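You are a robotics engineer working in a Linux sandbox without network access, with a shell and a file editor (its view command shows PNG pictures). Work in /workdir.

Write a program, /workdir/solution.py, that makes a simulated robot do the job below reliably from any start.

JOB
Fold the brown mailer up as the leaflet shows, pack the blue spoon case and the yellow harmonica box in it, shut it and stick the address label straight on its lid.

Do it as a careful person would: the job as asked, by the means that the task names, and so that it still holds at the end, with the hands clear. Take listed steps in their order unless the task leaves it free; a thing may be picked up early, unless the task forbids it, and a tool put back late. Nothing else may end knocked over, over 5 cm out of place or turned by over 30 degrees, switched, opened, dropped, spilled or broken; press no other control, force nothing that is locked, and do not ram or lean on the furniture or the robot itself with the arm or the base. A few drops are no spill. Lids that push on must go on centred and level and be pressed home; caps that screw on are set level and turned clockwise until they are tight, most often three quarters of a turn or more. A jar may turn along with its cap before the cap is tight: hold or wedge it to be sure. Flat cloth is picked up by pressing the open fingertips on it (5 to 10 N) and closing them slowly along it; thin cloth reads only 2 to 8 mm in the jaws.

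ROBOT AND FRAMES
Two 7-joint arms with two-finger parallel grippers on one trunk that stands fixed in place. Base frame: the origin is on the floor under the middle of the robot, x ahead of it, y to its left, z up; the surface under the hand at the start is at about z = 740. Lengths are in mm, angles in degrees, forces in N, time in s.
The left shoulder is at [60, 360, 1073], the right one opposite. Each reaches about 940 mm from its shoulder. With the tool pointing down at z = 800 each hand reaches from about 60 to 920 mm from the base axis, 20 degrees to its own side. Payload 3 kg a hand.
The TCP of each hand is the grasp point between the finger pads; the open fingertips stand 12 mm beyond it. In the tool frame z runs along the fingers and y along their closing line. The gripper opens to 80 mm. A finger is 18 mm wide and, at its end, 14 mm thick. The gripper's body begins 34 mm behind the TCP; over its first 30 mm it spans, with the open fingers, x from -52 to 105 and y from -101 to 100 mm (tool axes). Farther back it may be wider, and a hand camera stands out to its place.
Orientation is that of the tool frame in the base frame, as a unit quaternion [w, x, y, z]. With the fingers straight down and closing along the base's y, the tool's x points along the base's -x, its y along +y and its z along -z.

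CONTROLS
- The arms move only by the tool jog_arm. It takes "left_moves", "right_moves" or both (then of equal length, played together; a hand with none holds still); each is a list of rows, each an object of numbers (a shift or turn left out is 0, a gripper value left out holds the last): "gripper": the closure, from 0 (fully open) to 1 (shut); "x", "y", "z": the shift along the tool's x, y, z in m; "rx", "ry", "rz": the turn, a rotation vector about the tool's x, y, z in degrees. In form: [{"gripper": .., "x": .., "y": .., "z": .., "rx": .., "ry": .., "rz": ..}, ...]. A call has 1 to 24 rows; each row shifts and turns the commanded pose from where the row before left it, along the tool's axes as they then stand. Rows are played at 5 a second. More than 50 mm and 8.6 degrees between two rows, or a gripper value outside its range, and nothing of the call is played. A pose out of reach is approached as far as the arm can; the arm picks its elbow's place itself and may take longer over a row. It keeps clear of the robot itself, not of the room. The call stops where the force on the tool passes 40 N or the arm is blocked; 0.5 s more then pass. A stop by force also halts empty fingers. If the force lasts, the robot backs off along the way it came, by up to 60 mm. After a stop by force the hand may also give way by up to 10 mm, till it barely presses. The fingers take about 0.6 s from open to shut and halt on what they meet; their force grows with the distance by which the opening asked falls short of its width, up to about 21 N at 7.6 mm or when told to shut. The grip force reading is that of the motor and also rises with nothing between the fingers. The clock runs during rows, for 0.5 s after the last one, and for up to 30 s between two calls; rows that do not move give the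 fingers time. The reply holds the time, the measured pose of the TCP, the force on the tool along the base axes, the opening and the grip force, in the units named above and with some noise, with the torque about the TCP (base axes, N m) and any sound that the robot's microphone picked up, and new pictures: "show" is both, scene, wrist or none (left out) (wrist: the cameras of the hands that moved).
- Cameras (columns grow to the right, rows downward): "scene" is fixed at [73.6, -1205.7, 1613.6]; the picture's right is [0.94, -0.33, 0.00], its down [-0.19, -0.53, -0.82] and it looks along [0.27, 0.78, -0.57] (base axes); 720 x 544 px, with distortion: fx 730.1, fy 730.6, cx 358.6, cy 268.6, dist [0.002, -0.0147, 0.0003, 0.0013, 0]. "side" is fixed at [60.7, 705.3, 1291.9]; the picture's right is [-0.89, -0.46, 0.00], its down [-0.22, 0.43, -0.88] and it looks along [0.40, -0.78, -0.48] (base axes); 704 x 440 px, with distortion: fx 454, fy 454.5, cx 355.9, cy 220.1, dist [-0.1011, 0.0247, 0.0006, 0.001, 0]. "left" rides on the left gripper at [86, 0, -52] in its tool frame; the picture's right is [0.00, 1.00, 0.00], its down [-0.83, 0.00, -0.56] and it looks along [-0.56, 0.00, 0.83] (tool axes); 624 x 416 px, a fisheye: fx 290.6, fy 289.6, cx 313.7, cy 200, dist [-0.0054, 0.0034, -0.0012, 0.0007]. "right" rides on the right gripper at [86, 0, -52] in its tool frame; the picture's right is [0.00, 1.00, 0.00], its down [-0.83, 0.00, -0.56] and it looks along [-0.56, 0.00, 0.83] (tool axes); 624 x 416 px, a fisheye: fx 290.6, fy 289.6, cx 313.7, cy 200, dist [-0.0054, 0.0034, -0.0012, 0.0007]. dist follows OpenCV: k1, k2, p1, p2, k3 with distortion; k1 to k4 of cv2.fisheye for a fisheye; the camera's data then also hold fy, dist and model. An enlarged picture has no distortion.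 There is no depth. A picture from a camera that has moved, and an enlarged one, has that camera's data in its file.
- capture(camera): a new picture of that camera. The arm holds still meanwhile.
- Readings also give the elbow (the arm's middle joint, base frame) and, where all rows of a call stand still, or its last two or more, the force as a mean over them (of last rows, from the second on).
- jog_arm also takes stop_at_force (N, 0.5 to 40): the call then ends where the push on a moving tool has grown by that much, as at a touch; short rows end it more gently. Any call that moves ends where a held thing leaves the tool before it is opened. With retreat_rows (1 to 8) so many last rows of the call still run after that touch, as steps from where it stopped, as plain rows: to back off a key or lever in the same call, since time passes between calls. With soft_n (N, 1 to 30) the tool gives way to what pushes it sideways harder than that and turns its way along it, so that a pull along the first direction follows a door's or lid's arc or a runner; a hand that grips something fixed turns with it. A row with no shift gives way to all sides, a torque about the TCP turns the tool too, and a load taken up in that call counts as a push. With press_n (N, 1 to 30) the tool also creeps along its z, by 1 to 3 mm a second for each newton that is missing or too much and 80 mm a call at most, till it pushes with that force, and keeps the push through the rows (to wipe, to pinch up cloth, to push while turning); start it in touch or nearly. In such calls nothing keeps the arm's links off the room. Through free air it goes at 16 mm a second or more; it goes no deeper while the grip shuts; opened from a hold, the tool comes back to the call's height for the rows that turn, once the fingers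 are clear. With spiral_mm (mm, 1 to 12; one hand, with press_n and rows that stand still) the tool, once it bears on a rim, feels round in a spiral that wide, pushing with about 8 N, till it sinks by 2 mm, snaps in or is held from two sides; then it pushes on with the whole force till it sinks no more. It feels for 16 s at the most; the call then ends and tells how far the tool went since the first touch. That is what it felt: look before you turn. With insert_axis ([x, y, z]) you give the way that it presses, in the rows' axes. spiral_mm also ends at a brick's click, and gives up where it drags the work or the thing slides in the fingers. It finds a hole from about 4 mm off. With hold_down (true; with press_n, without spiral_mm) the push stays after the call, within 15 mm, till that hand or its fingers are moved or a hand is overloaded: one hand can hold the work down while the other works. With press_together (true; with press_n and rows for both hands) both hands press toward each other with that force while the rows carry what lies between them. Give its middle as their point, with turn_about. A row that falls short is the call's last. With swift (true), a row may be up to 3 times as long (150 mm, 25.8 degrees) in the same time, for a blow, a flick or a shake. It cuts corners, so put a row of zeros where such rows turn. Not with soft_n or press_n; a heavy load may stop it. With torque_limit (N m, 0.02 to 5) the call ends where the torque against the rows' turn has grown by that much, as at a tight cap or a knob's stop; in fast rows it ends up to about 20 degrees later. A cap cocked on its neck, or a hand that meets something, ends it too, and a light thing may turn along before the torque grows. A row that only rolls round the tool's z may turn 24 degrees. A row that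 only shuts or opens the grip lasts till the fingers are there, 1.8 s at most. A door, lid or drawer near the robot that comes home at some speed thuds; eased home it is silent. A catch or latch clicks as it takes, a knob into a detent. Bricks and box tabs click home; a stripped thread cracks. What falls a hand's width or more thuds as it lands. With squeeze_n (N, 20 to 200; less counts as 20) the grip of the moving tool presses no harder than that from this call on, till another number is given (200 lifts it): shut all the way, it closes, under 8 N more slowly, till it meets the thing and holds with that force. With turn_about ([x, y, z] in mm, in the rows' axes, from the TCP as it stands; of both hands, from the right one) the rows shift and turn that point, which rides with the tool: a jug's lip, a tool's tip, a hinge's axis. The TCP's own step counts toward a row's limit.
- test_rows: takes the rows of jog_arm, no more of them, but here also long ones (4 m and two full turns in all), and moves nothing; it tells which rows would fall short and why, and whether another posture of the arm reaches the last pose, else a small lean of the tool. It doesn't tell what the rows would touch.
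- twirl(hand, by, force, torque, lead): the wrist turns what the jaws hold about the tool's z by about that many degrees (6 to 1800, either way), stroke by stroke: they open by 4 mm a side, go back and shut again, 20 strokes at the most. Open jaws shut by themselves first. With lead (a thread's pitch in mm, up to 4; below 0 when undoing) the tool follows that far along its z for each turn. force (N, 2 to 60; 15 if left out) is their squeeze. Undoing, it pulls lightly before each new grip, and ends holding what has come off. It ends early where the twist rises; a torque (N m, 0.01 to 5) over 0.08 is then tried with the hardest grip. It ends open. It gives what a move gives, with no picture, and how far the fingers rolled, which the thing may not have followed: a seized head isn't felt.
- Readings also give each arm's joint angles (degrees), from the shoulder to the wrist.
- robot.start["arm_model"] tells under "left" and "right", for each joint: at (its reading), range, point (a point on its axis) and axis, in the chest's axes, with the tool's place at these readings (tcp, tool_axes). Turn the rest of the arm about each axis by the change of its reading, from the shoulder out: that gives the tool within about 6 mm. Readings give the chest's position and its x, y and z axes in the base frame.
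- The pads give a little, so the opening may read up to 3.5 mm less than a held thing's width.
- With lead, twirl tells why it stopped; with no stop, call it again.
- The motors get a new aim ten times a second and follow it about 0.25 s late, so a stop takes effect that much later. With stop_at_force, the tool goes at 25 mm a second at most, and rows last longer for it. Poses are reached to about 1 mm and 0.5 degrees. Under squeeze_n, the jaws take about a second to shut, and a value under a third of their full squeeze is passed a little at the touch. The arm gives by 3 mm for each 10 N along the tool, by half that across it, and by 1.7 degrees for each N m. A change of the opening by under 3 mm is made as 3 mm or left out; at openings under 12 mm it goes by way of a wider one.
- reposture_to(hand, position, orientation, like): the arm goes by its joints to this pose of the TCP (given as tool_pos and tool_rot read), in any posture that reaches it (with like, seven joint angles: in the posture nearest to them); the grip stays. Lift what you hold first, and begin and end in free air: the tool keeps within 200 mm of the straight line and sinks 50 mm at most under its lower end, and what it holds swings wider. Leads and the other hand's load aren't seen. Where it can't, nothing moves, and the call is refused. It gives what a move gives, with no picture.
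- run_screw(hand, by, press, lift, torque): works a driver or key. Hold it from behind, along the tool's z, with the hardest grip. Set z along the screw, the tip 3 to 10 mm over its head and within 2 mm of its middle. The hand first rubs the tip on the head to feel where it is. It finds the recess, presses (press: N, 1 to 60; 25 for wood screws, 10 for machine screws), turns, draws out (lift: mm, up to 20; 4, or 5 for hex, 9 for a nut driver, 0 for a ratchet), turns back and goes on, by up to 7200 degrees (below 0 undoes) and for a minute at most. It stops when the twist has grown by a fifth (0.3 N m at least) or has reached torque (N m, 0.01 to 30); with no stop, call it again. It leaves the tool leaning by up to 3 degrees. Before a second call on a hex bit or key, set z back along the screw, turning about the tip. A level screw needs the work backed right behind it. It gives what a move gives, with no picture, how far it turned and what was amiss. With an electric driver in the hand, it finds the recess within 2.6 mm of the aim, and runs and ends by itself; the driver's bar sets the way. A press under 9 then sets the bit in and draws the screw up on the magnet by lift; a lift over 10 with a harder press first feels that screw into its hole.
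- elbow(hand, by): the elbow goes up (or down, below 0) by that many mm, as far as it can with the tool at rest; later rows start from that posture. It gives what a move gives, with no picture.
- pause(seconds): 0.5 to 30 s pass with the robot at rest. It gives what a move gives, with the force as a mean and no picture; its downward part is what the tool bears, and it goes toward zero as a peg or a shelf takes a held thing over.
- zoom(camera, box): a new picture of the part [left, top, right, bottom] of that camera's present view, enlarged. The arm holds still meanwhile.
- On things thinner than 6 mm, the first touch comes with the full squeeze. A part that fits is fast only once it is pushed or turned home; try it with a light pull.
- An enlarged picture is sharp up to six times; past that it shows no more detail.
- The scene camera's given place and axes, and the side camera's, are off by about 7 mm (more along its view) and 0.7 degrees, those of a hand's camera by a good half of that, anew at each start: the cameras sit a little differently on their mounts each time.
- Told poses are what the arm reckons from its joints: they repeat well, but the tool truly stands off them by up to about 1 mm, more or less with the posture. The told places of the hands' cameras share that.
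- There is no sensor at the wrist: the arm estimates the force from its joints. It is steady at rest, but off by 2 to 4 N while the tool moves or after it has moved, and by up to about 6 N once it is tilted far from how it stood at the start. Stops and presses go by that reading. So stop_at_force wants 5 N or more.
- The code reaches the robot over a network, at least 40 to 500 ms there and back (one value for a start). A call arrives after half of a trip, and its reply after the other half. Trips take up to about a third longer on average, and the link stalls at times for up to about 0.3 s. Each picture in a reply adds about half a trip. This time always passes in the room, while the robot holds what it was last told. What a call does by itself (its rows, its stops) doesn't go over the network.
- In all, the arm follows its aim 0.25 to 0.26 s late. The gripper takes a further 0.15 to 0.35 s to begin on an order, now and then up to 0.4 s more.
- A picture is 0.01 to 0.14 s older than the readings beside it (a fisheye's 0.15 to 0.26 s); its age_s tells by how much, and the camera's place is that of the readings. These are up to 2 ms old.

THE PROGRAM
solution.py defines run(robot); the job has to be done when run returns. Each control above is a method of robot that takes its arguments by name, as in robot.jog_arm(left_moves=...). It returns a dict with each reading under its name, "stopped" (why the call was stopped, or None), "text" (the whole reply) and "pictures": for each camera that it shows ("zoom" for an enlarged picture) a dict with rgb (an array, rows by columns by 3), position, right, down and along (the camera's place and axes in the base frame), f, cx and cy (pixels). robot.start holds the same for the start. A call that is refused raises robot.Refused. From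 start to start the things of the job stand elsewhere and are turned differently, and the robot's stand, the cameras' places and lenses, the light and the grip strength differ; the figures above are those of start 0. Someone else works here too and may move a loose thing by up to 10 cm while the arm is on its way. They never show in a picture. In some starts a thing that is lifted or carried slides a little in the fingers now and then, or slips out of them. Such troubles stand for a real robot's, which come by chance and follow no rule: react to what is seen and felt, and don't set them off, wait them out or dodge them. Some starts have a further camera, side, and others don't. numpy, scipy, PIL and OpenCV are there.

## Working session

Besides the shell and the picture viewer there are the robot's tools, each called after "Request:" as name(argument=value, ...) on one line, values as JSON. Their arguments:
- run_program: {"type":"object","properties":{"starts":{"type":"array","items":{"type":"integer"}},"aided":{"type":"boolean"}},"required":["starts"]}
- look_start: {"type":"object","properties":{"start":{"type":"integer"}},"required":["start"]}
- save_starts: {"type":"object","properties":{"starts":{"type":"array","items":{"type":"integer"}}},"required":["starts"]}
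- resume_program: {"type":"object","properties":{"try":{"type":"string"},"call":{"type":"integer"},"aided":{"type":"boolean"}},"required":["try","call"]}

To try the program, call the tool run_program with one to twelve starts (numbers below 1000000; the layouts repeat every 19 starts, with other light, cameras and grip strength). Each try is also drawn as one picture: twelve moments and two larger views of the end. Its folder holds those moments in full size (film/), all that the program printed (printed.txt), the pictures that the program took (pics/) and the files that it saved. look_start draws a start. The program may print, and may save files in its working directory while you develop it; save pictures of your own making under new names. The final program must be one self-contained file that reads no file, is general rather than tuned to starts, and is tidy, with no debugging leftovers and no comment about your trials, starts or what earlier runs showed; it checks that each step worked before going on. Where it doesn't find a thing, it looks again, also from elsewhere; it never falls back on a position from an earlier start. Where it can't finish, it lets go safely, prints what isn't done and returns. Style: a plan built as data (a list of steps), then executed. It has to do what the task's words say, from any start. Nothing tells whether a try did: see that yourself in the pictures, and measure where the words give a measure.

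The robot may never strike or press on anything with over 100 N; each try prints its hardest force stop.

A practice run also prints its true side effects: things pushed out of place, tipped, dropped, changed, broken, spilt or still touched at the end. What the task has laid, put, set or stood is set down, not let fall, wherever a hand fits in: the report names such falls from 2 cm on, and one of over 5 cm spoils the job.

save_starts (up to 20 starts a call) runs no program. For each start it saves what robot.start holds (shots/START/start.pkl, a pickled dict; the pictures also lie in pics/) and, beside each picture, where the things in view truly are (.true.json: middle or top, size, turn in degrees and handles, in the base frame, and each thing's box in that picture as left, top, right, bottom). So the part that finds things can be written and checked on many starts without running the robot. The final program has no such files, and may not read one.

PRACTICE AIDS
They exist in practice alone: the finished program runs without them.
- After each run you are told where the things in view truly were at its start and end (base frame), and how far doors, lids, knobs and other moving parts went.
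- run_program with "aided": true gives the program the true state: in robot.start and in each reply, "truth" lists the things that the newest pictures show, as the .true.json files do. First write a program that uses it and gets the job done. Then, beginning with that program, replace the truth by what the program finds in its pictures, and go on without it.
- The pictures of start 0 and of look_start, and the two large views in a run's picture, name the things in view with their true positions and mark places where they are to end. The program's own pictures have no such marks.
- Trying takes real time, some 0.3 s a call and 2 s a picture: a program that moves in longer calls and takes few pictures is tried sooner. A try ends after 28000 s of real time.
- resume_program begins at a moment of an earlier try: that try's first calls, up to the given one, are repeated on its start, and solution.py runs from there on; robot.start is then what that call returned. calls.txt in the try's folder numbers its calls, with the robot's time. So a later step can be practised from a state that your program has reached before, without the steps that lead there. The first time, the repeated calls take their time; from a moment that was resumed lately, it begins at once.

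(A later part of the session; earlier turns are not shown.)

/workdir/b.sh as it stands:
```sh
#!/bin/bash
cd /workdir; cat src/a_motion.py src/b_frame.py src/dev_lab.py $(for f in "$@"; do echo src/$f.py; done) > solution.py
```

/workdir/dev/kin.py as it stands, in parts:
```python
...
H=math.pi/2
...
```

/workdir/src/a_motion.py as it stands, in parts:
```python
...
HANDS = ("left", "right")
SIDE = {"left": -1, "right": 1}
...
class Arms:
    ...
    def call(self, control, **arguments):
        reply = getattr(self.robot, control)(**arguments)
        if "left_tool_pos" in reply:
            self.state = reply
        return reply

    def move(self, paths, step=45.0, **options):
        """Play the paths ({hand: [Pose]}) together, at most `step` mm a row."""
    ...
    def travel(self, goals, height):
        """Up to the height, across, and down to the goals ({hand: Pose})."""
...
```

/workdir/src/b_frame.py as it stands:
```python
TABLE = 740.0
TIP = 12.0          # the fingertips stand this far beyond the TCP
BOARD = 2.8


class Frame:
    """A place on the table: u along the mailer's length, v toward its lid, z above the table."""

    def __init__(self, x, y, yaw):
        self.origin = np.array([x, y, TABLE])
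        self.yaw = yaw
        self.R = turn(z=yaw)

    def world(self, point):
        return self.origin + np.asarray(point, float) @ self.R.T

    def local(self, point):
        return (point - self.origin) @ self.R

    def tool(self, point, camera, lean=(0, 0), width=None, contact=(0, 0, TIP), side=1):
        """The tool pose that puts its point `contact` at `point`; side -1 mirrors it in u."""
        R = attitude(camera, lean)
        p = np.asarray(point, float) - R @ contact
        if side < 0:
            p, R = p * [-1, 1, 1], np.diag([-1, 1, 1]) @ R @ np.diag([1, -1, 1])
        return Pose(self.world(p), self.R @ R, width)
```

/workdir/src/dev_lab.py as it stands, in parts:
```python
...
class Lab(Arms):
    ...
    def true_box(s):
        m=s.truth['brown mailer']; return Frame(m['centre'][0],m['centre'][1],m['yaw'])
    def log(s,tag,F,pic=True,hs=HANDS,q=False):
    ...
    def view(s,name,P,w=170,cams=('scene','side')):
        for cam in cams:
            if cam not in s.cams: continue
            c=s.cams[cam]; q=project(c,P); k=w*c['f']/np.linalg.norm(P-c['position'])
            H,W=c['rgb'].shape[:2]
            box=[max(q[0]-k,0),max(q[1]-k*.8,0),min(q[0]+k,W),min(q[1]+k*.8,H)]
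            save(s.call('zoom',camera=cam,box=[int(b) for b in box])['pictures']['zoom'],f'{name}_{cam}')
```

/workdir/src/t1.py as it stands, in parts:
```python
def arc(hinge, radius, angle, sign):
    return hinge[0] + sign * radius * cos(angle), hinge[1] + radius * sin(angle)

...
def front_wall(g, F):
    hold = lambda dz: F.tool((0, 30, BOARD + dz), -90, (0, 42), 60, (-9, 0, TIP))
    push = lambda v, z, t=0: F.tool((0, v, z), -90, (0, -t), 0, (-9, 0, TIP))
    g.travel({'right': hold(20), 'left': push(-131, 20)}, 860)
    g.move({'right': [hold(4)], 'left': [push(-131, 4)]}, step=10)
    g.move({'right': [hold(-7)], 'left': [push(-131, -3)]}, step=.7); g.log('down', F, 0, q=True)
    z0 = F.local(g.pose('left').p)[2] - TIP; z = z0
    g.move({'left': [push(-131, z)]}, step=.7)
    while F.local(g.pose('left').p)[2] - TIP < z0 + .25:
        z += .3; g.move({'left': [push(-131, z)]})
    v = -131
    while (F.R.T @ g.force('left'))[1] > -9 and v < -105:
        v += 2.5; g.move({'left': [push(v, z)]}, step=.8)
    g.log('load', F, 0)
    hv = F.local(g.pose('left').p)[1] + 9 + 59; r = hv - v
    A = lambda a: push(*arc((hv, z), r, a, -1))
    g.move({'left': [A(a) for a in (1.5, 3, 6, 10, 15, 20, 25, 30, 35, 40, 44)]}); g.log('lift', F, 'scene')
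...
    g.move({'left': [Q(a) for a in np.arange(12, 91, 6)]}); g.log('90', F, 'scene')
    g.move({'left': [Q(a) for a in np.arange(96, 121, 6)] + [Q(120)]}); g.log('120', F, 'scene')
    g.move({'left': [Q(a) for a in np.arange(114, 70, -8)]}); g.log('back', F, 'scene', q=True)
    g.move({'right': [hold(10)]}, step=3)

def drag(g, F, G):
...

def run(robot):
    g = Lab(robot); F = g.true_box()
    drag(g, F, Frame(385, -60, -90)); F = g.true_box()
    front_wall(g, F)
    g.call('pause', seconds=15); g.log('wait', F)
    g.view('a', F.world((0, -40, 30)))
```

```bash
cd /workdir; python3 - <<'E'
s=open('src/t1.py').read()
s=s.replace("""push(-132, 18)]}); g.log('rel', F, 'scene')
    Q = lambda a: push(*arc((-64, BOARD), np.interp(a, [0, 40, 70], [55, 55, 45]), a, -1), 20)
    g.move({'left': [push(-130, 10, 20), push(-122, 9, 20)]})
""","""push(hv-68, 18)]}); g.log('rel', F, 'scene')
    Q = lambda a: push(*arc((hv, BOARD), np.interp(a, [0, 40, 70], [53, 53, 44]), a, -1), 20)
    g.move({'left': [push(hv-66, 10, 20), push(hv-56, 9, 20)]})
""")
i=s.index("def drag(")
s=s[:i]+'''def drag(g, F, G):
    at = lambda H, dz: {h: [H.tool((150, 0, BOARD + dz), -60, width=0, side=SIDE[h])] for h in HANDS}
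    g.travel({h: p[0] for h, p in at(F, 20).items()}, 860); g.move(at(F, 4), step=15); g.move(at(F, -3), step=.7); g.log('press', F, 0)
    way = [Frame(*(F.origin + (G.origin - F.origin) * f)[:2], F.yaw + (G.yaw - F.yaw) * f) for f in np.linspace(0, 1, 7)[1:]]
    g.move({h: [at(H, -3)[h][0] for H in way] for h in HANDS}, step=8); g.log('moved', G, 0); g.move(at(G, 3), step=1.5); g.move(at(G, 100)); g.log('dragged', G, 'scene')

def run(robot):
    g = Lab(robot); F = g.true_box()
    drag(g, F, Frame(385, -60, -90)); F = g.true_box()
    front_wall(g, F)
    g.call('pause', seconds=15); g.log('wait', F)
    g.view('a', F.world((0, -40, 30)))
'''
open('src/t1.py','w').write(s)
E
./b.sh t1; python3 dev/dry.py 10 | grep DRY| cut -c1-170 | tail -12
```

```text
  DRY gap 27 (np.float64(12.432993160506157), 'hand2', 'cam')
  DRY gap 28 (np.float64(16.337488721366974), 'hand2', 'cam')
```

Request:
run_program(starts=[10], aided=true)

```text
start 10: the program crashed; ended at 38 s after 17 calls; force stops 1, the hardest at 40 N; side effects: sold box is still touched; picture: runs/026_start10/film.png
truly, at the start (base frame, mm): brown mailer middle [423.0, 22.0, 741.0], turned -108.0 degrees; blue spoon case middle [384.0, 392.0, 756.0], turned -146.0 degrees; brown mailer inside top [426.0, 20.0, 743.0], turned -108.0 degrees; yellow harmonica box middle [429.0, 317.0, 757.0], turned -153.0 degrees; address label middle [398.0, -409.0, 815.0], turned -118.0 degrees; sold tray middle [406.0, 354.0, 745.0], turned -149.0 degrees; mailer leaflet middle [856.0, -1.0, 873.0], turned -94.0 degrees; brown mailer tuck flap middle [683.0, -63.0, 741.0], turned to -0.0 degrees (shut 90.0, open 0.0); brown mailer right lid wing middle [566.0, -144.0, 741.0], turned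 to 0.0 degrees (shut 90.0, open 0.0); brown mailer left inner wall middle [484.0, 210.0, 741.0], turned to 0.0 degrees (shut 90.0, open 0.0); brown mailer lid middle [599.0, -35.0, 741.0], turned to 0.0 degrees (shut 90.0, open 0.0); brown mailer left wall top middle [474.0, 179.0, 741.0], turned to 0.0 degrees (shut 90.0, open 0.0); brown mailer left outer wall middle [463.0, 148.0, 741.0], turned to 0.0 degrees (shut 90.0, open 0.0); brown mailer left front ear middle [374.0, 172.0, 741.0], turned to -0.0 degrees (shut 90.0, open 0.0); brown mailer right back ear middle [471.0, -129.0, 741.0], turned to 0.0 degrees (shut 90.0, open 0.0); brown mailer back wall middle [512.0, -7.0, 741.0], turned to -0.0 degrees (shut 90.0, open 0.0)
truly, at the end (base frame, mm): brown mailer middle [391.0, -51.0, 741.0], turned -91.0 degrees; blue spoon case middle [384.0, 392.0, 756.0], turned -146.0 degrees; brown mailer inside top [395.0, -51.0, 743.0], turned -91.0 degrees; yellow harmonica box middle [429.0, 317.0, 757.0], turned -153.0 degrees; address label middle [398.0, -409.0, 815.0], turned -118.0 degrees; brown mailer front wall middle [298.0, -50.0, 742.0], turned to 0.1 degrees (shut 90.0, open 0.0); brown mailer back wall middle [485.0, -53.0, 741.0], turned to 0.0 degrees (shut 90.0, open 0.0); brown mailer left front ear middle [301.0, 79.0, 742.0], turned to 0.1 degrees (shut 90.0, open 0.0); brown mailer right front ear middle [296.0, -178.0, 742.0], turned to 0.0 degrees (shut 90.0, open 0.0); brown mailer left outer wall middle [393.0, 82.0, 742.0], turned to 0.1 degrees (shut 90.0, open 0.0); brown mailer right outer wall middle [389.0, -184.0, 742.0], turned to 0.0 degrees (shut 90.0, open 0.0); brown mailer left back ear middle [485.0, 76.0, 742.0], turned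 to 0.1 degrees (shut 90.0, open 0.0); brown mailer right back ear middle [481.0, -181.0, 742.0], turned to 0.0 degrees (shut 90.0, open 0.0); brown mailer lid middle [576.0, -54.0, 741.0], turned to -0.0 degrees (shut 90.0, open 0.0); brown mailer left wall top middle [394.0, 115.0, 742.0], turned to 0.4 degrees (shut 90.0, open 0.0); brown mailer right wall top middle [388.0, -217.0, 742.0], turned to -0.0 degrees (shut 90.0, open 0.0)
truly, parts that move: brown mailer tuck flap turns from 90 (shut) to 0 (open) degrees: -0 at the start, -0 to -0 on the way, -0 at the end; brown mailer right lid wing turns from 90 (shut) to 0 (open) degrees: 0 at the start, 0 to 0 on the way, 0 at the end; brown mailer left inner wall turns from 90 (shut) to 0 (open) degrees: 0 at the start, 0 to 0 on the way, -0 at the end; brown mailer lid turns from 90 (shut) to 0 (open) degrees: 0 at the start, 0 to 0 on the way, -0 at the end; brown mailer left wall top turns from 90 (shut) to 0 (open) degrees: 0 at the start, 0 to 0.4 on the way, 0.4 at the end; brown mailer left outer wall turns from 90 (shut) to 0 (open) degrees: 0 at the start, 0 to 0.1 on the way, 0.1 at the end; brown mailer left front ear turns from 90 (shut) to 0 (open) degrees: -0 at the start, -0 to 0.1 on the way, 0.1 at the end; brown mailer right back ear turns from 90 (shut) to 0 (open) degrees: 0 at the start, 0 to 0 on the way, 0 at the end
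[3] press  L[-150.1  -0.3  16.1] F[-2 -5 11] w0 R[150.3  0.1 15.2] F[3 0 13] w0 box[0 0 1] -108 0 
[4] moved  L[-151.   1.1  16.1] F[-4 3 7] w0 R[148.5 -0.  15.2] F[-2 0 14] w0 box[-10  5  2] -91 0 
[7] dragged L[-150.7  -0.3 114.7] F[1 -1 0] w0 R[150.4  0.4 113.5] F[1 1 2] w0 box[-9 4 2] -91 0 
[10] down   L[-0.1 -140.7  13.1] F[-3 1 8] w0 q[55 26  7 144 -16 11 76] R[-0.1 31.7 17.7] F[10 -6 29] w60 q[9 42 24 113  7 64 29] box[0 0 1] -91 0 
  TEXT[17] stopped in row 3 (right hand): the force on the tool passed its limit at 40 N (the readings are from after the stop); the commanded pose is now the measured one
Traceback (most recent call last):
  File "solution.py", line 267, in run
    front_wall(g, F)
    ~~~~~~~~~~^^^^^^
  File "solution.py", line 245, in front_wall
    v += 2.5; g.move({'left': [push(v, z)]}, step=.8)
              ~~~~~~^^^^^^^^^^^^^^^^^^^^^^^^^^^^^^^^^
  File "solution.py", line 91, in move
    raise Trouble(reply["stopped"] or "an arm fell short of its pose")
<run_path>.Trouble: stopped in row 3 (right hand): the force on the tool passed its limit at 40 N (the readings are from after the stop); the commanded pose is now the measured one
```

```bash
cd /workdir && ls && cat b.sh && cat src/a_motion.py src/b_frame.py
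```

```text
b.sh
dev
pics
rect_leaf.py
runs
shots
solution.py
src
start0
summ.py
#!/bin/bash
cd /workdir; cat src/a_motion.py src/b_frame.py src/dev_lab.py $(for f in "$@"; do echo src/$f.py; done) > solution.py
import math
from collections import namedtuple

import cv2
import numpy as np
from scipy.spatial.transform import Rotation

HANDS = ("left", "right")
SIDE = {"left": -1, "right": 1}
HAND = {-1: "left", 1: "right"}
UP = np.array([0.0, 0.0, 1.0])

Pose = namedtuple("Pose", "p R width")


class Trouble(Exception):
    """A step did not do what it should."""


def sin(deg):
    return np.sin(np.radians(deg))


def cos(deg):
    return np.cos(np.radians(deg))


def turn(x=0.0, y=0.0, z=0.0):
    """Rotation matrix of a rotation vector given in degrees."""
    return Rotation.from_rotvec([x, y, z], degrees=True).as_matrix()


def turn_of(R):
    return Rotation.from_matrix(R).as_rotvec(degrees=True)


def wrap(deg, period=360.0):
    return (deg + period / 2) % period - period / 2


def attitude(camera, lean=(0.0, 0.0)):
    """Fingers down, hand camera toward the azimuth `camera`, wrist leant along `lean` (degrees)."""
    return turn(-lean[1], lean[0]) @ turn(z=camera) @ np.diag([1.0, -1.0, -1.0])


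class Arms:
    """Turns lists of tool poses into jog rows and keeps the commanded poses."""

    def __init__(self, robot):
        self.robot = robot
        self.state = robot.start
        self.aim = {h: self.pose(h) for h in HANDS}

    def pose(self, hand):
        w, x, y, z = self.state[hand + "_tool_rot"]
        return Pose(np.array(self.state[hand + "_tool_pos"], float),
                    Rotation.from_quat([x, y, z, w]).as_matrix(), self.state[hand + "_width"])

    def force(self, hand):
        return np.array(self.state[hand + "_contact_force"], float)

    def call(self, control, **arguments):
        reply = getattr(self.robot, control)(**arguments)
        if "left_tool_pos" in reply:
            self.state = reply
        return reply

    def move(self, paths, step=45.0, **options):
        """Play the paths ({hand: [Pose]}) together, at most `step` mm a row."""
        stops = {h: [] for h in paths}
        last = dict(self.aim)
        for i in range(max(map(len, paths.values()))):
            goal = {h: path[min(i, len(path) - 1)] for h, path in paths.items()}
            swing = {h: turn_of(last[h].R.T @ g.R) for h, g in goal.items()}
            rows = max(max(np.linalg.norm(g.p - last[h].p) / step, np.linalg.norm(swing[h]) / 8.0)
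                       for h, g in goal.items())
            rows = max(1, math.ceil(rows - 1e-6))
            for h, g in goal.items():
                a = last[h]
                stops[h] += [Pose(a.p + (g.p - a.p) * k / rows, a.R @ turn(*swing[h] * k / rows), g.width)
                             for k in range(1, rows + 1)]
                last[h] = g
        count = len(next(iter(stops.values())))
        size = math.ceil(count / math.ceil(count / 24))
        for first in range(0, count, size):
            moves = {h + "_moves": [self.row(h, s) for s in stops[h][first:first + size]] for h in paths}
            reply = self.call("jog_arm", **moves, **options)
            astray = [h for h in paths if np.linalg.norm(self.pose(h).p - self.aim[h].p) > 16]
            if reply["stopped"] or astray or "commanded pose is now" in reply["text"]:
                self.settle()
                raise Trouble(reply["stopped"] or "an arm fell short of its pose")

    def row(self, hand, goal):
        at = self.aim[hand]
        numbers = np.r_[at.R.T @ (goal.p - at.p) / 1000, turn_of(at.R.T @ goal.R)]
        row = dict(zip(("x", "y", "z", "rx", "ry", "rz"), map(float, numbers)))
        if goal.width is not None:
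            row["gripper"] = float(np.clip(1 - goal.width / 80, 0, 1))
        self.aim[hand] = goal
        return row

    def settle(self):
        """After a stop the arms aim where they stand."""
        self.aim = {h: self.pose(h)._replace(width=None) for h in HANDS}

    def shifted(self, hand, shift, width=None):
        at = self.aim[hand]
        return Pose(at.p + shift, at.R, width)

    def swing(self, hand, goal, parts=6):
        """A straight path on which the wrist rolls the way that its last joint allows."""
        def split(R):
            axis = np.cross(-UP, R[:, 2])
            size = np.linalg.norm(axis)
            tilt = axis / (size + 1e-12) * math.degrees(math.atan2(size, -R[2, 2]))
            x = turn(*-tilt) @ R[:, 0]
            roll = SIDE[hand] * math.degrees(math.atan2(-x[1], -x[0]))
            return np.r_[tilt, 180 + SIDE[hand] * (wrap(roll - 80) + 80)]
        at = self.aim[hand]
        a, b = split(at.R), split(goal.R)
        path = []
        for f in np.linspace(0, 1, parts + 1)[1:]:
            c = a + (b - a) * f
            path.append(Pose(at.p + (goal.p - at.p) * f, turn(*c[:3]) @ attitude(c[3]), goal.width))
        return path

    def travel(self, goals, height):
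        """Up to the height, across, and down to the goals ({hand: Pose})."""
        paths = {}
        for hand, goal in goals.items():
            at = self.aim[hand]
            top = Pose(np.r_[at.p[:2], max(at.p[2], height)], at.R, None)
            self.aim[hand] = top
            across = self.swing(hand, goal._replace(p=np.r_[goal.p[:2], max(goal.p[2], height)]))
            self.aim[hand] = at
            paths[hand] = [top] + across + [goal]
        self.move(paths)


TABLE = 740.0
TIP = 12.0          # the fingertips stand this far beyond the TCP
BOARD = 2.8


class Frame:
    """A place on the table: u along the mailer's length, v toward its lid, z above the table."""

    def __init__(self, x, y, yaw):
        self.origin = np.array([x, y, TABLE])
        self.yaw = yaw
        self.R = turn(z=yaw)

    def world(self, point):
        return self.origin + np.asarray(point, float) @ self.R.T

    def local(self, point):
        return (point - self.origin) @ self.R

    def tool(self, point, camera, lean=(0, 0), width=None, contact=(0, 0, TIP), side=1):
        """The tool pose that puts its point `contact` at `point`; side -1 mirrors it in u."""
        R = attitude(camera, lean)
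        p = np.asarray(point, float) - R @ contact
        if side < 0:
            p, R = p * [-1, 1, 1], np.diag([-1, 1, 1]) @ R @ np.diag([1, -1, 1])
        return Pose(self.world(p), self.R @ R, width)
```

```bash
cd /workdir && cat src/dev_lab.py src/t1.py && cat dev/dry.py && cat dev/kin.py
```

```text
import json
from PIL import Image
np.set_printoptions(precision=1, suppress=True, linewidth=170)
def save(p,name):
    Image.fromarray(p['rgb']).save(name+'.png')
    json.dump({k:(v.tolist() if hasattr(v,'tolist') else v) for k,v in p.items() if k!='rgb'},open(name+'.json','w'))
def project(c,P):
    d=np.asarray(P,float)-np.asarray(c['position'])
    x,y,z=d@np.asarray(c['right']),d@np.asarray(c['down']),d@np.asarray(c['along'])
    k=c.get('dist'); m=c.get('model')
    if m=='fisheye':
        r=np.hypot(x,y)+1e-9; t=np.arctan2(r,z); t2=t*t
        td=t*(1+t2*(k[0]+t2*(k[1]+t2*(k[2]+t2*k[3])))); a,b=x/r*td,y/r*td
    else:
        z=np.maximum(z,1e-3); a,b=x/z,y/z
        if m=='radial':
            r2=np.minimum(a*a+b*b,2); g=1+r2*(k[0]+r2*(k[1]+r2*k[4]))
            a,b=a*g+2*k[2]*a*b+k[3]*(r2+2*a*a),b*g+k[2]*(r2+2*b*b)+2*k[3]*a*b
    return np.stack([c['cx']+c['f']*a,c['cy']+c.get('fy',c['f'])*b],-1)
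class Lab(Arms):
    def __init__(s,robot):
        super().__init__(robot); s.truth={}; s.n=0; s.prev={}; s.cams={}; s.note(robot.start); s.heard=[]
    def note(s,r):
        s.cams.update(r.get('pictures') or {})
        t=r.get('truth')
        if t:
            if isinstance(t,dict): t=t.get('things',t)
            for x in t: s.truth[x['name']]=x
    def call(s,control,**a):
        r=super().call(control,**a); s.n+=1; s.note(r)
        extra=[l for l in r['text'].split('\n') if l.strip() and not l.startswith(('truth','time:','left_','right_','chest ','left joints','right joints','stops so far'))]
        if extra and control not in('capture','zoom'): print(f'  TEXT[{s.n}]',' | '.join(extra)[:300])
        return r
    def look(s):
        for c in ('scene','side'):
            try: s.call('capture',camera=c)
            except s.robot.Refused: pass
    def true_box(s):
        m=s.truth['brown mailer']; return Frame(m['centre'][0],m['centre'][1],m['yaw'])
    def log(s,tag,F,pic=True,hs=HANDS,q=False):
        if pic is True: s.look()
        elif pic: s.call('capture',camera=pic)
        o=f'[{s.n}] {tag:8s}'
        for h in hs:
            o+=f' {h[0].upper()}{F.local(s.pose(h).p)} F{(F.R.T@s.force(h)).round().astype(int)} w{s.state[h+"_width"]:.0f}'
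            if q: o+=f' q{np.round(s.state[h+"_joint angles"]).astype(int)}'
        now={k.replace('brown mailer ',''):v['now'] for k,v in s.truth.items() if 'now' in v}
        m=s.truth.get('brown mailer')
        if m: o+=f" box{F.local(np.array(m['centre'],float)).round().astype(int)} {m['yaw']:.0f} {m.get('tilt')}"
        ab=lambda k:''.join(w[0] if i<len(k.split())-1 else w[:3] for i,w in enumerate(k.split()))
        o+=' '+' '.join(f'{ab(k)}={v:.0f}' for k,v in now.items() if abs(v-s.prev.get(k,0))>.9); s.prev.update({k:v for k,v in now.items() if abs(v-s.prev.get(k,0))>.9})
        print(o.replace('  ',' ').replace('[ ','['))
    def view(s,name,P,w=170,cams=('scene','side')):
        for cam in cams:
            if cam not in s.cams: continue
            c=s.cams[cam]; q=project(c,P); k=w*c['f']/np.linalg.norm(P-c['position'])
            H,W=c['rgb'].shape[:2]
            box=[max(q[0]-k,0),max(q[1]-k*.8,0),min(q[0]+k,W),min(q[1]+k*.8,H)]
            save(s.call('zoom',camera=cam,box=[int(b) for b in box])['pictures']['zoom'],f'{name}_{cam}')
def arc(hinge, radius, angle, sign):
    return hinge[0] + sign * radius * cos(angle), hinge[1] + radius * sin(angle)

def press(g, hand, pose_at, depth=6.0):
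    g.move({hand: [pose_at(4)]}, step=15); g.move({hand: [pose_at(-depth)]}, step=.7)

def front_wall(g, F):
    hold = lambda dz: F.tool((0, 30, BOARD + dz), -90, (0, 42), 60, (-9, 0, TIP))
    push = lambda v, z, t=0: F.tool((0, v, z), -90, (0, -t), 0, (-9, 0, TIP))
    g.travel({'right': hold(20), 'left': push(-131, 20)}, 860)
    g.move({'right': [hold(4)], 'left': [push(-131, 4)]}, step=10)
    g.move({'right': [hold(-7)], 'left': [push(-131, -3)]}, step=.7); g.log('down', F, 0, q=True)
    z0 = F.local(g.pose('left').p)[2] - TIP; z = z0
    g.move({'left': [push(-131, z)]}, step=.7)
    while F.local(g.pose('left').p)[2] - TIP < z0 + .25:
        z += .3; g.move({'left': [push(-131, z)]})
    v = -131
    while (F.R.T @ g.force('left'))[1] > -9 and v < -105:
        v += 2.5; g.move({'left': [push(v, z)]}, step=.8)
    g.log('load', F, 0)
    hv = F.local(g.pose('left').p)[1] + 9 + 59; r = hv - v
    A = lambda a: push(*arc((hv, z), r, a, -1))
    g.move({'left': [A(a) for a in (1.5, 3, 6, 10, 15, 20, 25, 30, 35, 40, 44)]}); g.log('lift', F, 'scene')
    g.move({'left': [A(a) for a in (38, 32, 26)] + [push(*arc((hv, z), 62, 20, -1)), push(hv-68, 18)]}); g.log('rel', F, 'scene')
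    Q = lambda a: push(*arc((hv, BOARD), np.interp(a, [0, 40, 70], [53, 53, 44]), a, -1), 20)
    g.move({'left': [push(hv-66, 10, 20), push(hv-56, 9, 20)]})
    g.move({'left': [Q(a) for a in np.arange(12, 91, 6)]}); g.log('90', F, 'scene')
    g.move({'left': [Q(a) for a in np.arange(96, 121, 6)] + [Q(120)]}); g.log('120', F, 'scene')
    g.move({'left': [Q(a) for a in np.arange(114, 70, -8)]}); g.log('back', F, 'scene', q=True)
    g.move({'right': [hold(10)]}, step=3)

def drag(g, F, G):
    at = lambda H, dz: {h: [H.tool((150, 0, BOARD + dz), -60, width=0, side=SIDE[h])] for h in HANDS}
    g.travel({h: p[0] for h, p in at(F, 20).items()}, 860); g.move(at(F, 4), step=15); g.move(at(F, -3), step=.7); g.log('press', F, 0)
    way = [Frame(*(F.origin + (G.origin - F.origin) * f)[:2], F.yaw + (G.yaw - F.yaw) * f) for f in np.linspace(0, 1, 7)[1:]]
    g.move({h: [at(H, -3)[h][0] for H in way] for h in HANDS}, step=8); g.log('moved', G, 0); g.move(at(G, 3), step=1.5); g.move(at(G, 100)); g.log('dragged', G, 'scene')

def run(robot):
    g = Lab(robot); F = g.true_box()
    drag(g, F, Frame(385, -60, -90)); F = g.true_box()
    front_wall(g, F)
    g.call('pause', seconds=15); g.log('wait', F)
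    g.view('a', F.world((0, -40, 30)))
"""kinematic dry run of solution.py: joint limits and arm-to-arm gaps"""
import sys; sys.path.insert(0,'/workdir/dev')
from kin import *
import importlib.util, glob
def segd(a,b,c,d):
    t=np.linspace(0,1,9)[:,None]; P=a+(b-a)*t; e=d-c
    u=np.clip((P-c)@e/(e@e+1e-9),0,1)[:,None]; return np.linalg.norm(P-c-u*e,axis=1).min()
def caps(h,q):
    F=chain(h,q); P=lambda i,*p:(F[i]@[*p,1])[:3]
    return {'upper':(P(1,0,0,0),P(2,0,0,-70),62),'elbow':(P(3,0,0,-55),P(3,0,0,55),60),'fore':(P(3,-82.5,60,0),P(4,0,0,-220),62),
      'fore2':(P(4,0,30,-220),P(4,0,85,-20),42),'wrist':(P(5,0,0,-75),P(5,0,0,10),52),'w6':(P(5,88,35,0),P(5,88,-50,0),48),'w7':(P(6,0,0,50),P(6,0,0,90),48),
      'w7b':(P(6,25,25,82),P(6,45,45,82),26),
      'hand':(P(7,0,-72,-88),P(7,0,72,-88),33),'hand2':(P(7,0,-80,-55),P(7,0,80,-55),22),'cam':(P(7,86,0,-52),P(7,40,0,-90),22)}
def gap(ql,qr):
    a,b=caps('left',ql),caps('right',qr)
    return min((segd(x[0],x[1],y[0],y[1])-x[2]-y[2],k,l) for k,x in a.items() for l,y in b.items())
class Dry:
    class Refused(Exception): pass
    def __init__(s,n):
        s.start=pickle.load(open(f'/workdir/shots/{n}/start.pkl','rb'))
        t=[]
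        for f in glob.glob(f'/workdir/shots/{n}/pics/*.true.json'):
            j=json.load(open(f)); t+=j['things'] if isinstance(j,dict) else j
        s.start['truth']=t; s.q={h:np.array(s.start[h+'_joint angles']) for h in HANDS}; s.t=0
        s.cmd={h:(np.array(s.start[h+'_tool_pos']),quat(s.start[h+'_tool_rot'])) for h in HANDS}; s.w={h:80 for h in HANDS}; s.n=0
    def reply(s,**k):
        r={**s.start,'text':'','time':s.t,**k}
        for h in HANDS:
            p,R=s.cmd[h]; x,y,z,w=Rot.from_matrix(R).as_quat()
            r[h+'_tool_pos']=p; r[h+'_tool_rot']=[w,x,y,z]; r[h+'_joint angles']=s.q[h]; r[h+'_width']=s.w[h]
        return r
    def jog_arm(s,left_moves=None,right_moves=None,**k):
        mv={h:m for h,m in zip(HANDS,(left_moves,right_moves)) if m}; s.n+=1
        worst=(1e9,); bad=[]
        for i in range(len(next(iter(mv.values())))):
            for h,m in mv.items():
                r=m[i]; p,R=s.cmd[h]; d=np.array([r.get(a,0) for a in 'xyz'])*1000; rv=np.array([r.get('r'+a,0) for a in 'xyz'])
                assert np.linalg.norm(d)<=50.01 and (np.linalg.norm(rv)<=8.6 or k.get('swift') or np.linalg.norm(rv[:2])<1e-6),(d,rv)
                s.cmd[h]=(p+R@d,R@Rot.from_rotvec(np.radians(rv)).as_matrix())
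                if 'gripper' in r: s.w[h]=80*(1-r['gripper'])
                s.q[h],e=ik(h,s.q[h],*s.cmd[h])
                if e>1: bad.append((h,i,round(e),s.q[h].round()))
            worst=min(worst,gap(s.q['left'],s.q['right'])); s.t+=.2
        s.t+=.7
        if bad: print('  DRY short',s.n,bad[0],len(bad))
        if worst[0]<25: print('  DRY gap',s.n,worst)
        if '-v' in sys.argv: print('  DRY',s.n,{h:s.q[h].round() for h in mv},round(worst[0]),worst[1:])
        return s.reply()
    def capture(s,camera): return s.reply()
    def pause(s,seconds): return s.reply()
    def zoom(s,camera,box): return s.reply(pictures={'zoom':s.start['pictures']['scene']})
    def elbow(s,hand,by): return s.reply()
    def reposture_to(s,hand,position,orientation,like=None):
        s.cmd[hand]=(np.array(position),quat(orientation)); s.q[hand],e=ik(hand,s.q[hand] if like is None else like,*s.cmd[hand],n=100); return s.reply()
if __name__=='__main__':
    import os
    sp=importlib.util.spec_from_file_location('sol','/workdir/solution.py'); m=importlib.util.module_from_spec(sp); sp.loader.exec_module(m)
    os.makedirs('/tmp/dry',exist_ok=True); os.chdir('/tmp/dry'); m.run(Dry(int(sys.argv[1])))
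import sys; sys.path.insert(0,'/workdir/dev')
from base import *
import pickle
MODEL=pickle.load(open('/workdir/shots/6/start.pkl','rb'))['arm_model']
LO,HI=np.array(MODEL['left']['range']).T
def _dh(a,d,al,th):
    ca,sa,ct,st=math.cos(al),math.sin(al),math.cos(th),math.sin(th)
    return np.array([[ct,-st,0,a],[st*ca,ct*ca,-sa,-d*sa],[st*sa,ct*sa,ca,d*ca],[0,0,0,1]])
H=math.pi/2
DH=[(0,333,0),(0,0,-H),(0,316,H),(82.5,0,H),(-82.5,384,-H),(0,0,H),(88,0,H)]
def chain(h,q):
    """frames of the seven links and the tool; q as read"""
    s=-1 if h=='left' else 1
    t=np.radians([s*q[0],q[1],s*q[2],-q[3],s*q[4],180-q[5],s*q[6]+45])
    T=np.eye(4); T[:3,3]=[60,360 if h=='left' else -360,740]; out=[]
    for (a,d,al),th in zip(DH,t): T=T@_dh(a,d,al,th); out.append(T)
    out.append(T@_dh(0,207,0,-math.pi/4+math.pi))
    return out
def fk(h,q):
    T=chain(h,q)[-1]; return T[:3,3],T[:3,:3]
def jac(h,q):
    F=chain(h,q); p=F[-1][:3,3]; s=-1 if h=='left' else 1
    sg=[s,1,s,-1,s,-1,s]
    J=np.array([np.r_[np.cross(g*T[:3,2],p-T[:3,3]),g*T[:3,2]*200] for T,g in zip(F,sg)]).T
    return J,F
def ik(h,q,P,R,rest=None,n=30,k=.1):
    q=np.array(q,float)
    for i in range(n):
        J,F=jac(h,q); T=F[-1]
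        e=np.r_[P-T[:3,3],Rot.from_matrix(R@T[:3,:3].T).as_rotvec()*200]
        if np.linalg.norm(e)<.02 and rest is None: break
        e*=min(1,60/(np.linalg.norm(e)+1e-9))
        free=np.ones(7)
        for _ in range(3):
            Jf=J*free; Ji=Jf.T@np.linalg.inv(Jf@Jf.T+4*np.eye(6))
            dq=np.degrees(Ji@e)
            if rest is not None and i<n-6: dq+=(np.eye(7)-Ji@Jf)@(free*(rest-q))*k
            bad=((q+dq<LO)|(q+dq>HI))&(free>0)
            if not bad.any(): break
            free[bad]=0
        q=np.clip(q+dq,LO,HI)
    p,Rr=fk(h,q)
    return q,np.linalg.norm(P-p)+np.linalg.norm(Rot.from_matrix(R@Rr.T).as_rotvec())*200
if __name__=='__main__':
    st=pickle.load(open('/workdir/shots/6/start.pkl','rb'))
    for h in HANDS:
        q=MODEL[h]['at']; p,R=fk(h,q); print(p,st[h+'_tool_pos'],R,quat(st[h+'_tool_rot']),chain(h,q)[3][:3,3],st[h+'_elbow'])
```

View /workdir/start0/pics/000_scene.png

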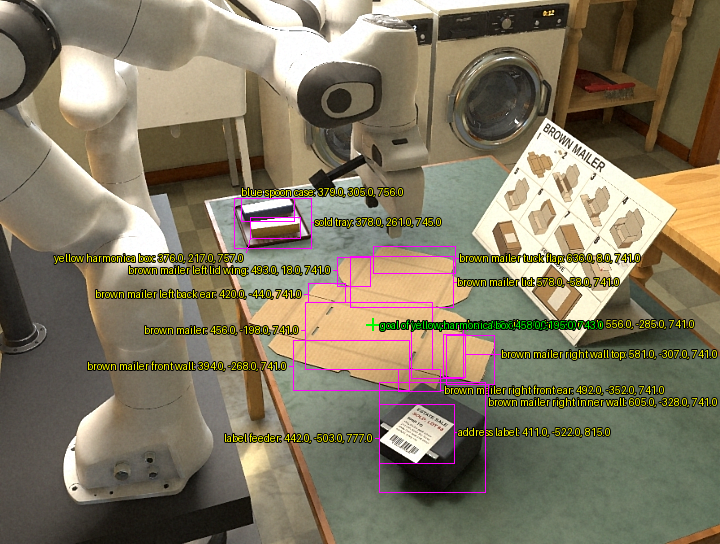

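```bash
cd /workdir && ls runs dev runs/003_start0 runs/026* runs/026*/film && cat dev/mont.py && cat runs/026*/printed.txt | head -40 && cat runs/025*/printed.txt | head -30
```

```text
dev:
base.py
dry.py
e1.py
e2.py
e3.py
e4.py
e5.py
kin.py
mont.py
ortho.py
tops.py

runs:
002_start0
003_start0
004_start1
005_start1
006_start18
007_start18
008_start18
009_start18
010_start18
011_start18
012_start18
013_start18
014_start18
015_start18
016_start18
017_start14
018_start6
019_start6
020_start6
021_start10
022_start10
023_start10
024_start10
025_start10
026_start10

runs/003_start0:
calls.txt
closed.json
closed.png
feeder_side.json
feeder_side.png
film
film.png
fing2_scene.json
fing2_scene.png
fing2_side.json
fing2_side.png
fing_scene.json
fing_scene.png
fing_side.json
fing_side.png
hand2_scene.json
hand2_scene.png
hand2_side.json
hand2_side.png
hand_scene.json
hand_scene.png
hand_side.json
hand_side.png
pics
printed.txt
sc.json
sc.png
sd.json
sd.png
solution.py
top0.json
top0.png
top1.json
top1.png
top2.json
top2.png
top3.json
top3.png
topz0.json
topz0.png
topz1.json
topz1.png
topz2.json
topz2.png
topz3.json
topz3.png

runs/026_start10:
calls.txt
film
film.png
pics
printed.txt
solution.py

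runs/026_start10/film:
00_0s.png
01_5s.png
02_5s.png
03_13s.png
04_16s.png
05_16s.png
06_21s.png
07_21s.png
08_28s.png
09_33s.png
10_33s.png
11_38s.png
import sys,cv2,numpy as np
def mont(files,out,cols=2,w=700,label=True):
    ims=[]
    for f in files:
        im=cv2.imread(f)
        if im is None: continue
        h=int(im.shape[0]*w/im.shape[1]); im=cv2.resize(im,(w,h),interpolation=cv2.INTER_AREA if w<im.shape[1] else cv2.INTER_CUBIC)
        if label:
            t=f.split('/')[-1][:-4]; cv2.putText(im,t,(4,16),0,.55,(0,0,0),3); cv2.putText(im,t,(4,16),0,.55,(0,255,255),1)
        ims.append(im)
    rows=[]
    for i in range(0,len(ims),cols):
        r=ims[i:i+cols]; H=max(x.shape[0] for x in r); row=np.zeros((H,w*cols,3),np.uint8)
        for j,x in enumerate(r): row[:x.shape[0],j*w:(j+1)*w]=x
        rows.append(row)
    cv2.imwrite(out,np.vstack(rows))
if __name__=='__main__':
    mont(sys.argv[3:],'/tmp/v.png',int(sys.argv[1]),int(sys.argv[2]))
[3] press  L[-150.1  -0.3  16.1] F[-2 -5 11] w0 R[150.3  0.1 15.2] F[3 0 13] w0 box[0 0 1] -108 0 
[4] moved  L[-151.   1.1  16.1] F[-4 3 7] w0 R[148.5 -0.  15.2] F[-2 0 14] w0 box[-10  5  2] -91 0 
[7] dragged L[-150.7  -0.3 114.7] F[1 -1 0] w0 R[150.4  0.4 113.5] F[1 1 2] w0 box[-9 4 2] -91 0 
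[10] down   L[-0.1 -140.7  13.1] F[-3 1 8] w0 q[55 26  7 144 -16 11 76] R[-0.1 31.7 17.7] F[10 -6 29] w60 q[9 42 24 113  7 64 29] box[0 0 1] -91 0 
  TEXT[17] stopped in row 3 (right hand): the force on the tool passed its limit at 40 N (the readings are from after the stop); the commanded pose is now the measured one
Traceback (most recent call last):
  File "solution.py", line 267, in run
    front_wall(g, F)
    ~~~~~~~~~~^^^^^^
  File "solution.py", line 245, in front_wall
    v += 2.5; g.move({'left': [push(v, z)]}, step=.8)
              ~~~~~~^^^^^^^^^^^^^^^^^^^^^^^^^^^^^^^^^
  File "solution.py", line 91, in move
    raise Trouble(reply["stopped"] or "an arm fell short of its pose")
<run_path>.Trouble: stopped in row 3 (right hand): the force on the tool passed its limit at 40 N (the readings are from after the stop); the commanded pose is now the measured one
[3] press  L[-354.7 -30.9 297.8] F[1 0 0] w80 R[0.1 50.4 15.2] F[5 -1 11] w80 box[0 0 1] -108 0 
[7] dragged L[-428.9 118.6 297.6] F[-1 1 0] w80 R[0.1 50.3 114. ] F[1 0 1] w80 box[-59 27  1] -106 0 
[10] down   L[ 0.1 -140.5  13.1] F[-1 0 8] w0 q[36 23 11 152 -39  7 69] R[0.3 31.9 17.8] F[9 -4 27] w60 q[15 43 19 109 20 60 33] box[0 0 1] -106 0 
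[18] load   L[-0.8 -126.8  13.8] F[0 -9 2] w0 R[-1. 35. 17.9] F[4 2 23] w60 box[-1 4 1] -106 0 
[20] lift   L[-0.6 -112.3  51.5] F[-1 -11  2] w0 R[-1. 36.1 17.8] F[4 4 21] w60 box[-1 5 1] -106 0 fwal=40
[22] rel   L[-0.1 -141.8  31.2] F[0 0 -2] w0 R[-1. 36.1 17.8] F[4 4 22] w60 box[-1 5 1] -106 0 fwal=17
[25] 90    L[0.1 -77.6 56.9] F[-1 -1 0] w0 R[-1.1 36.1 17.8] F[4 4 23] w60 box[-1 5 1] -106 0 
[27] 120   L[0.2 -55.2 50.7] F[-1 0 0] w0 R[-1.1 36.1 17.8] F[4 4 22] w60 box[-1 5 1] -106 0 
[29] back   L[0.3 -89.6 55. ] F[0 1 0] w0 q[99 28 -52 151 -59 -11 98] R[-1.1 36.1 17.8] F[4 5 22] w60 q[15 44 18 109 20 60 34] box[-1 5 1] -106 0 
[33] wait   L[0.2 -89.7 55.3] F[0 0 1] w0 R[-0.3 32.1 26.6] F[2 0 2] w60 box[-1 3 1] -106 0 
```

```bash
cd /workdir && sed -i 's/F.tool((0, 30, BOARD + dz), -90, (0, 42), 60/F.tool((0, 14, BOARD + dz), -90, (0, 38), 60/; s/hold(-7)/hold(-4.5)/' src/t1.py && ./b.sh t1 && python dev/dry.py 10 | grep DRY
```

```text
  DRY gap 22 (np.float64(23.018894521569678), 'w7', 'cam')
  DRY gap 23 (np.float64(23.330389738117603), 'w7', 'cam')
  DRY gap 26 (np.float64(10.416199335414248), 'hand2', 'cam')
  DRY gap 27 (np.float64(-10.954113474476785), 'hand2', 'cam')
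  DRY gap 28 (np.float64(-7.225559436302859), 'hand2', 'cam')
  DRY gap 29 (np.float64(22.732788998725766), 'hand2', 'cam')
```

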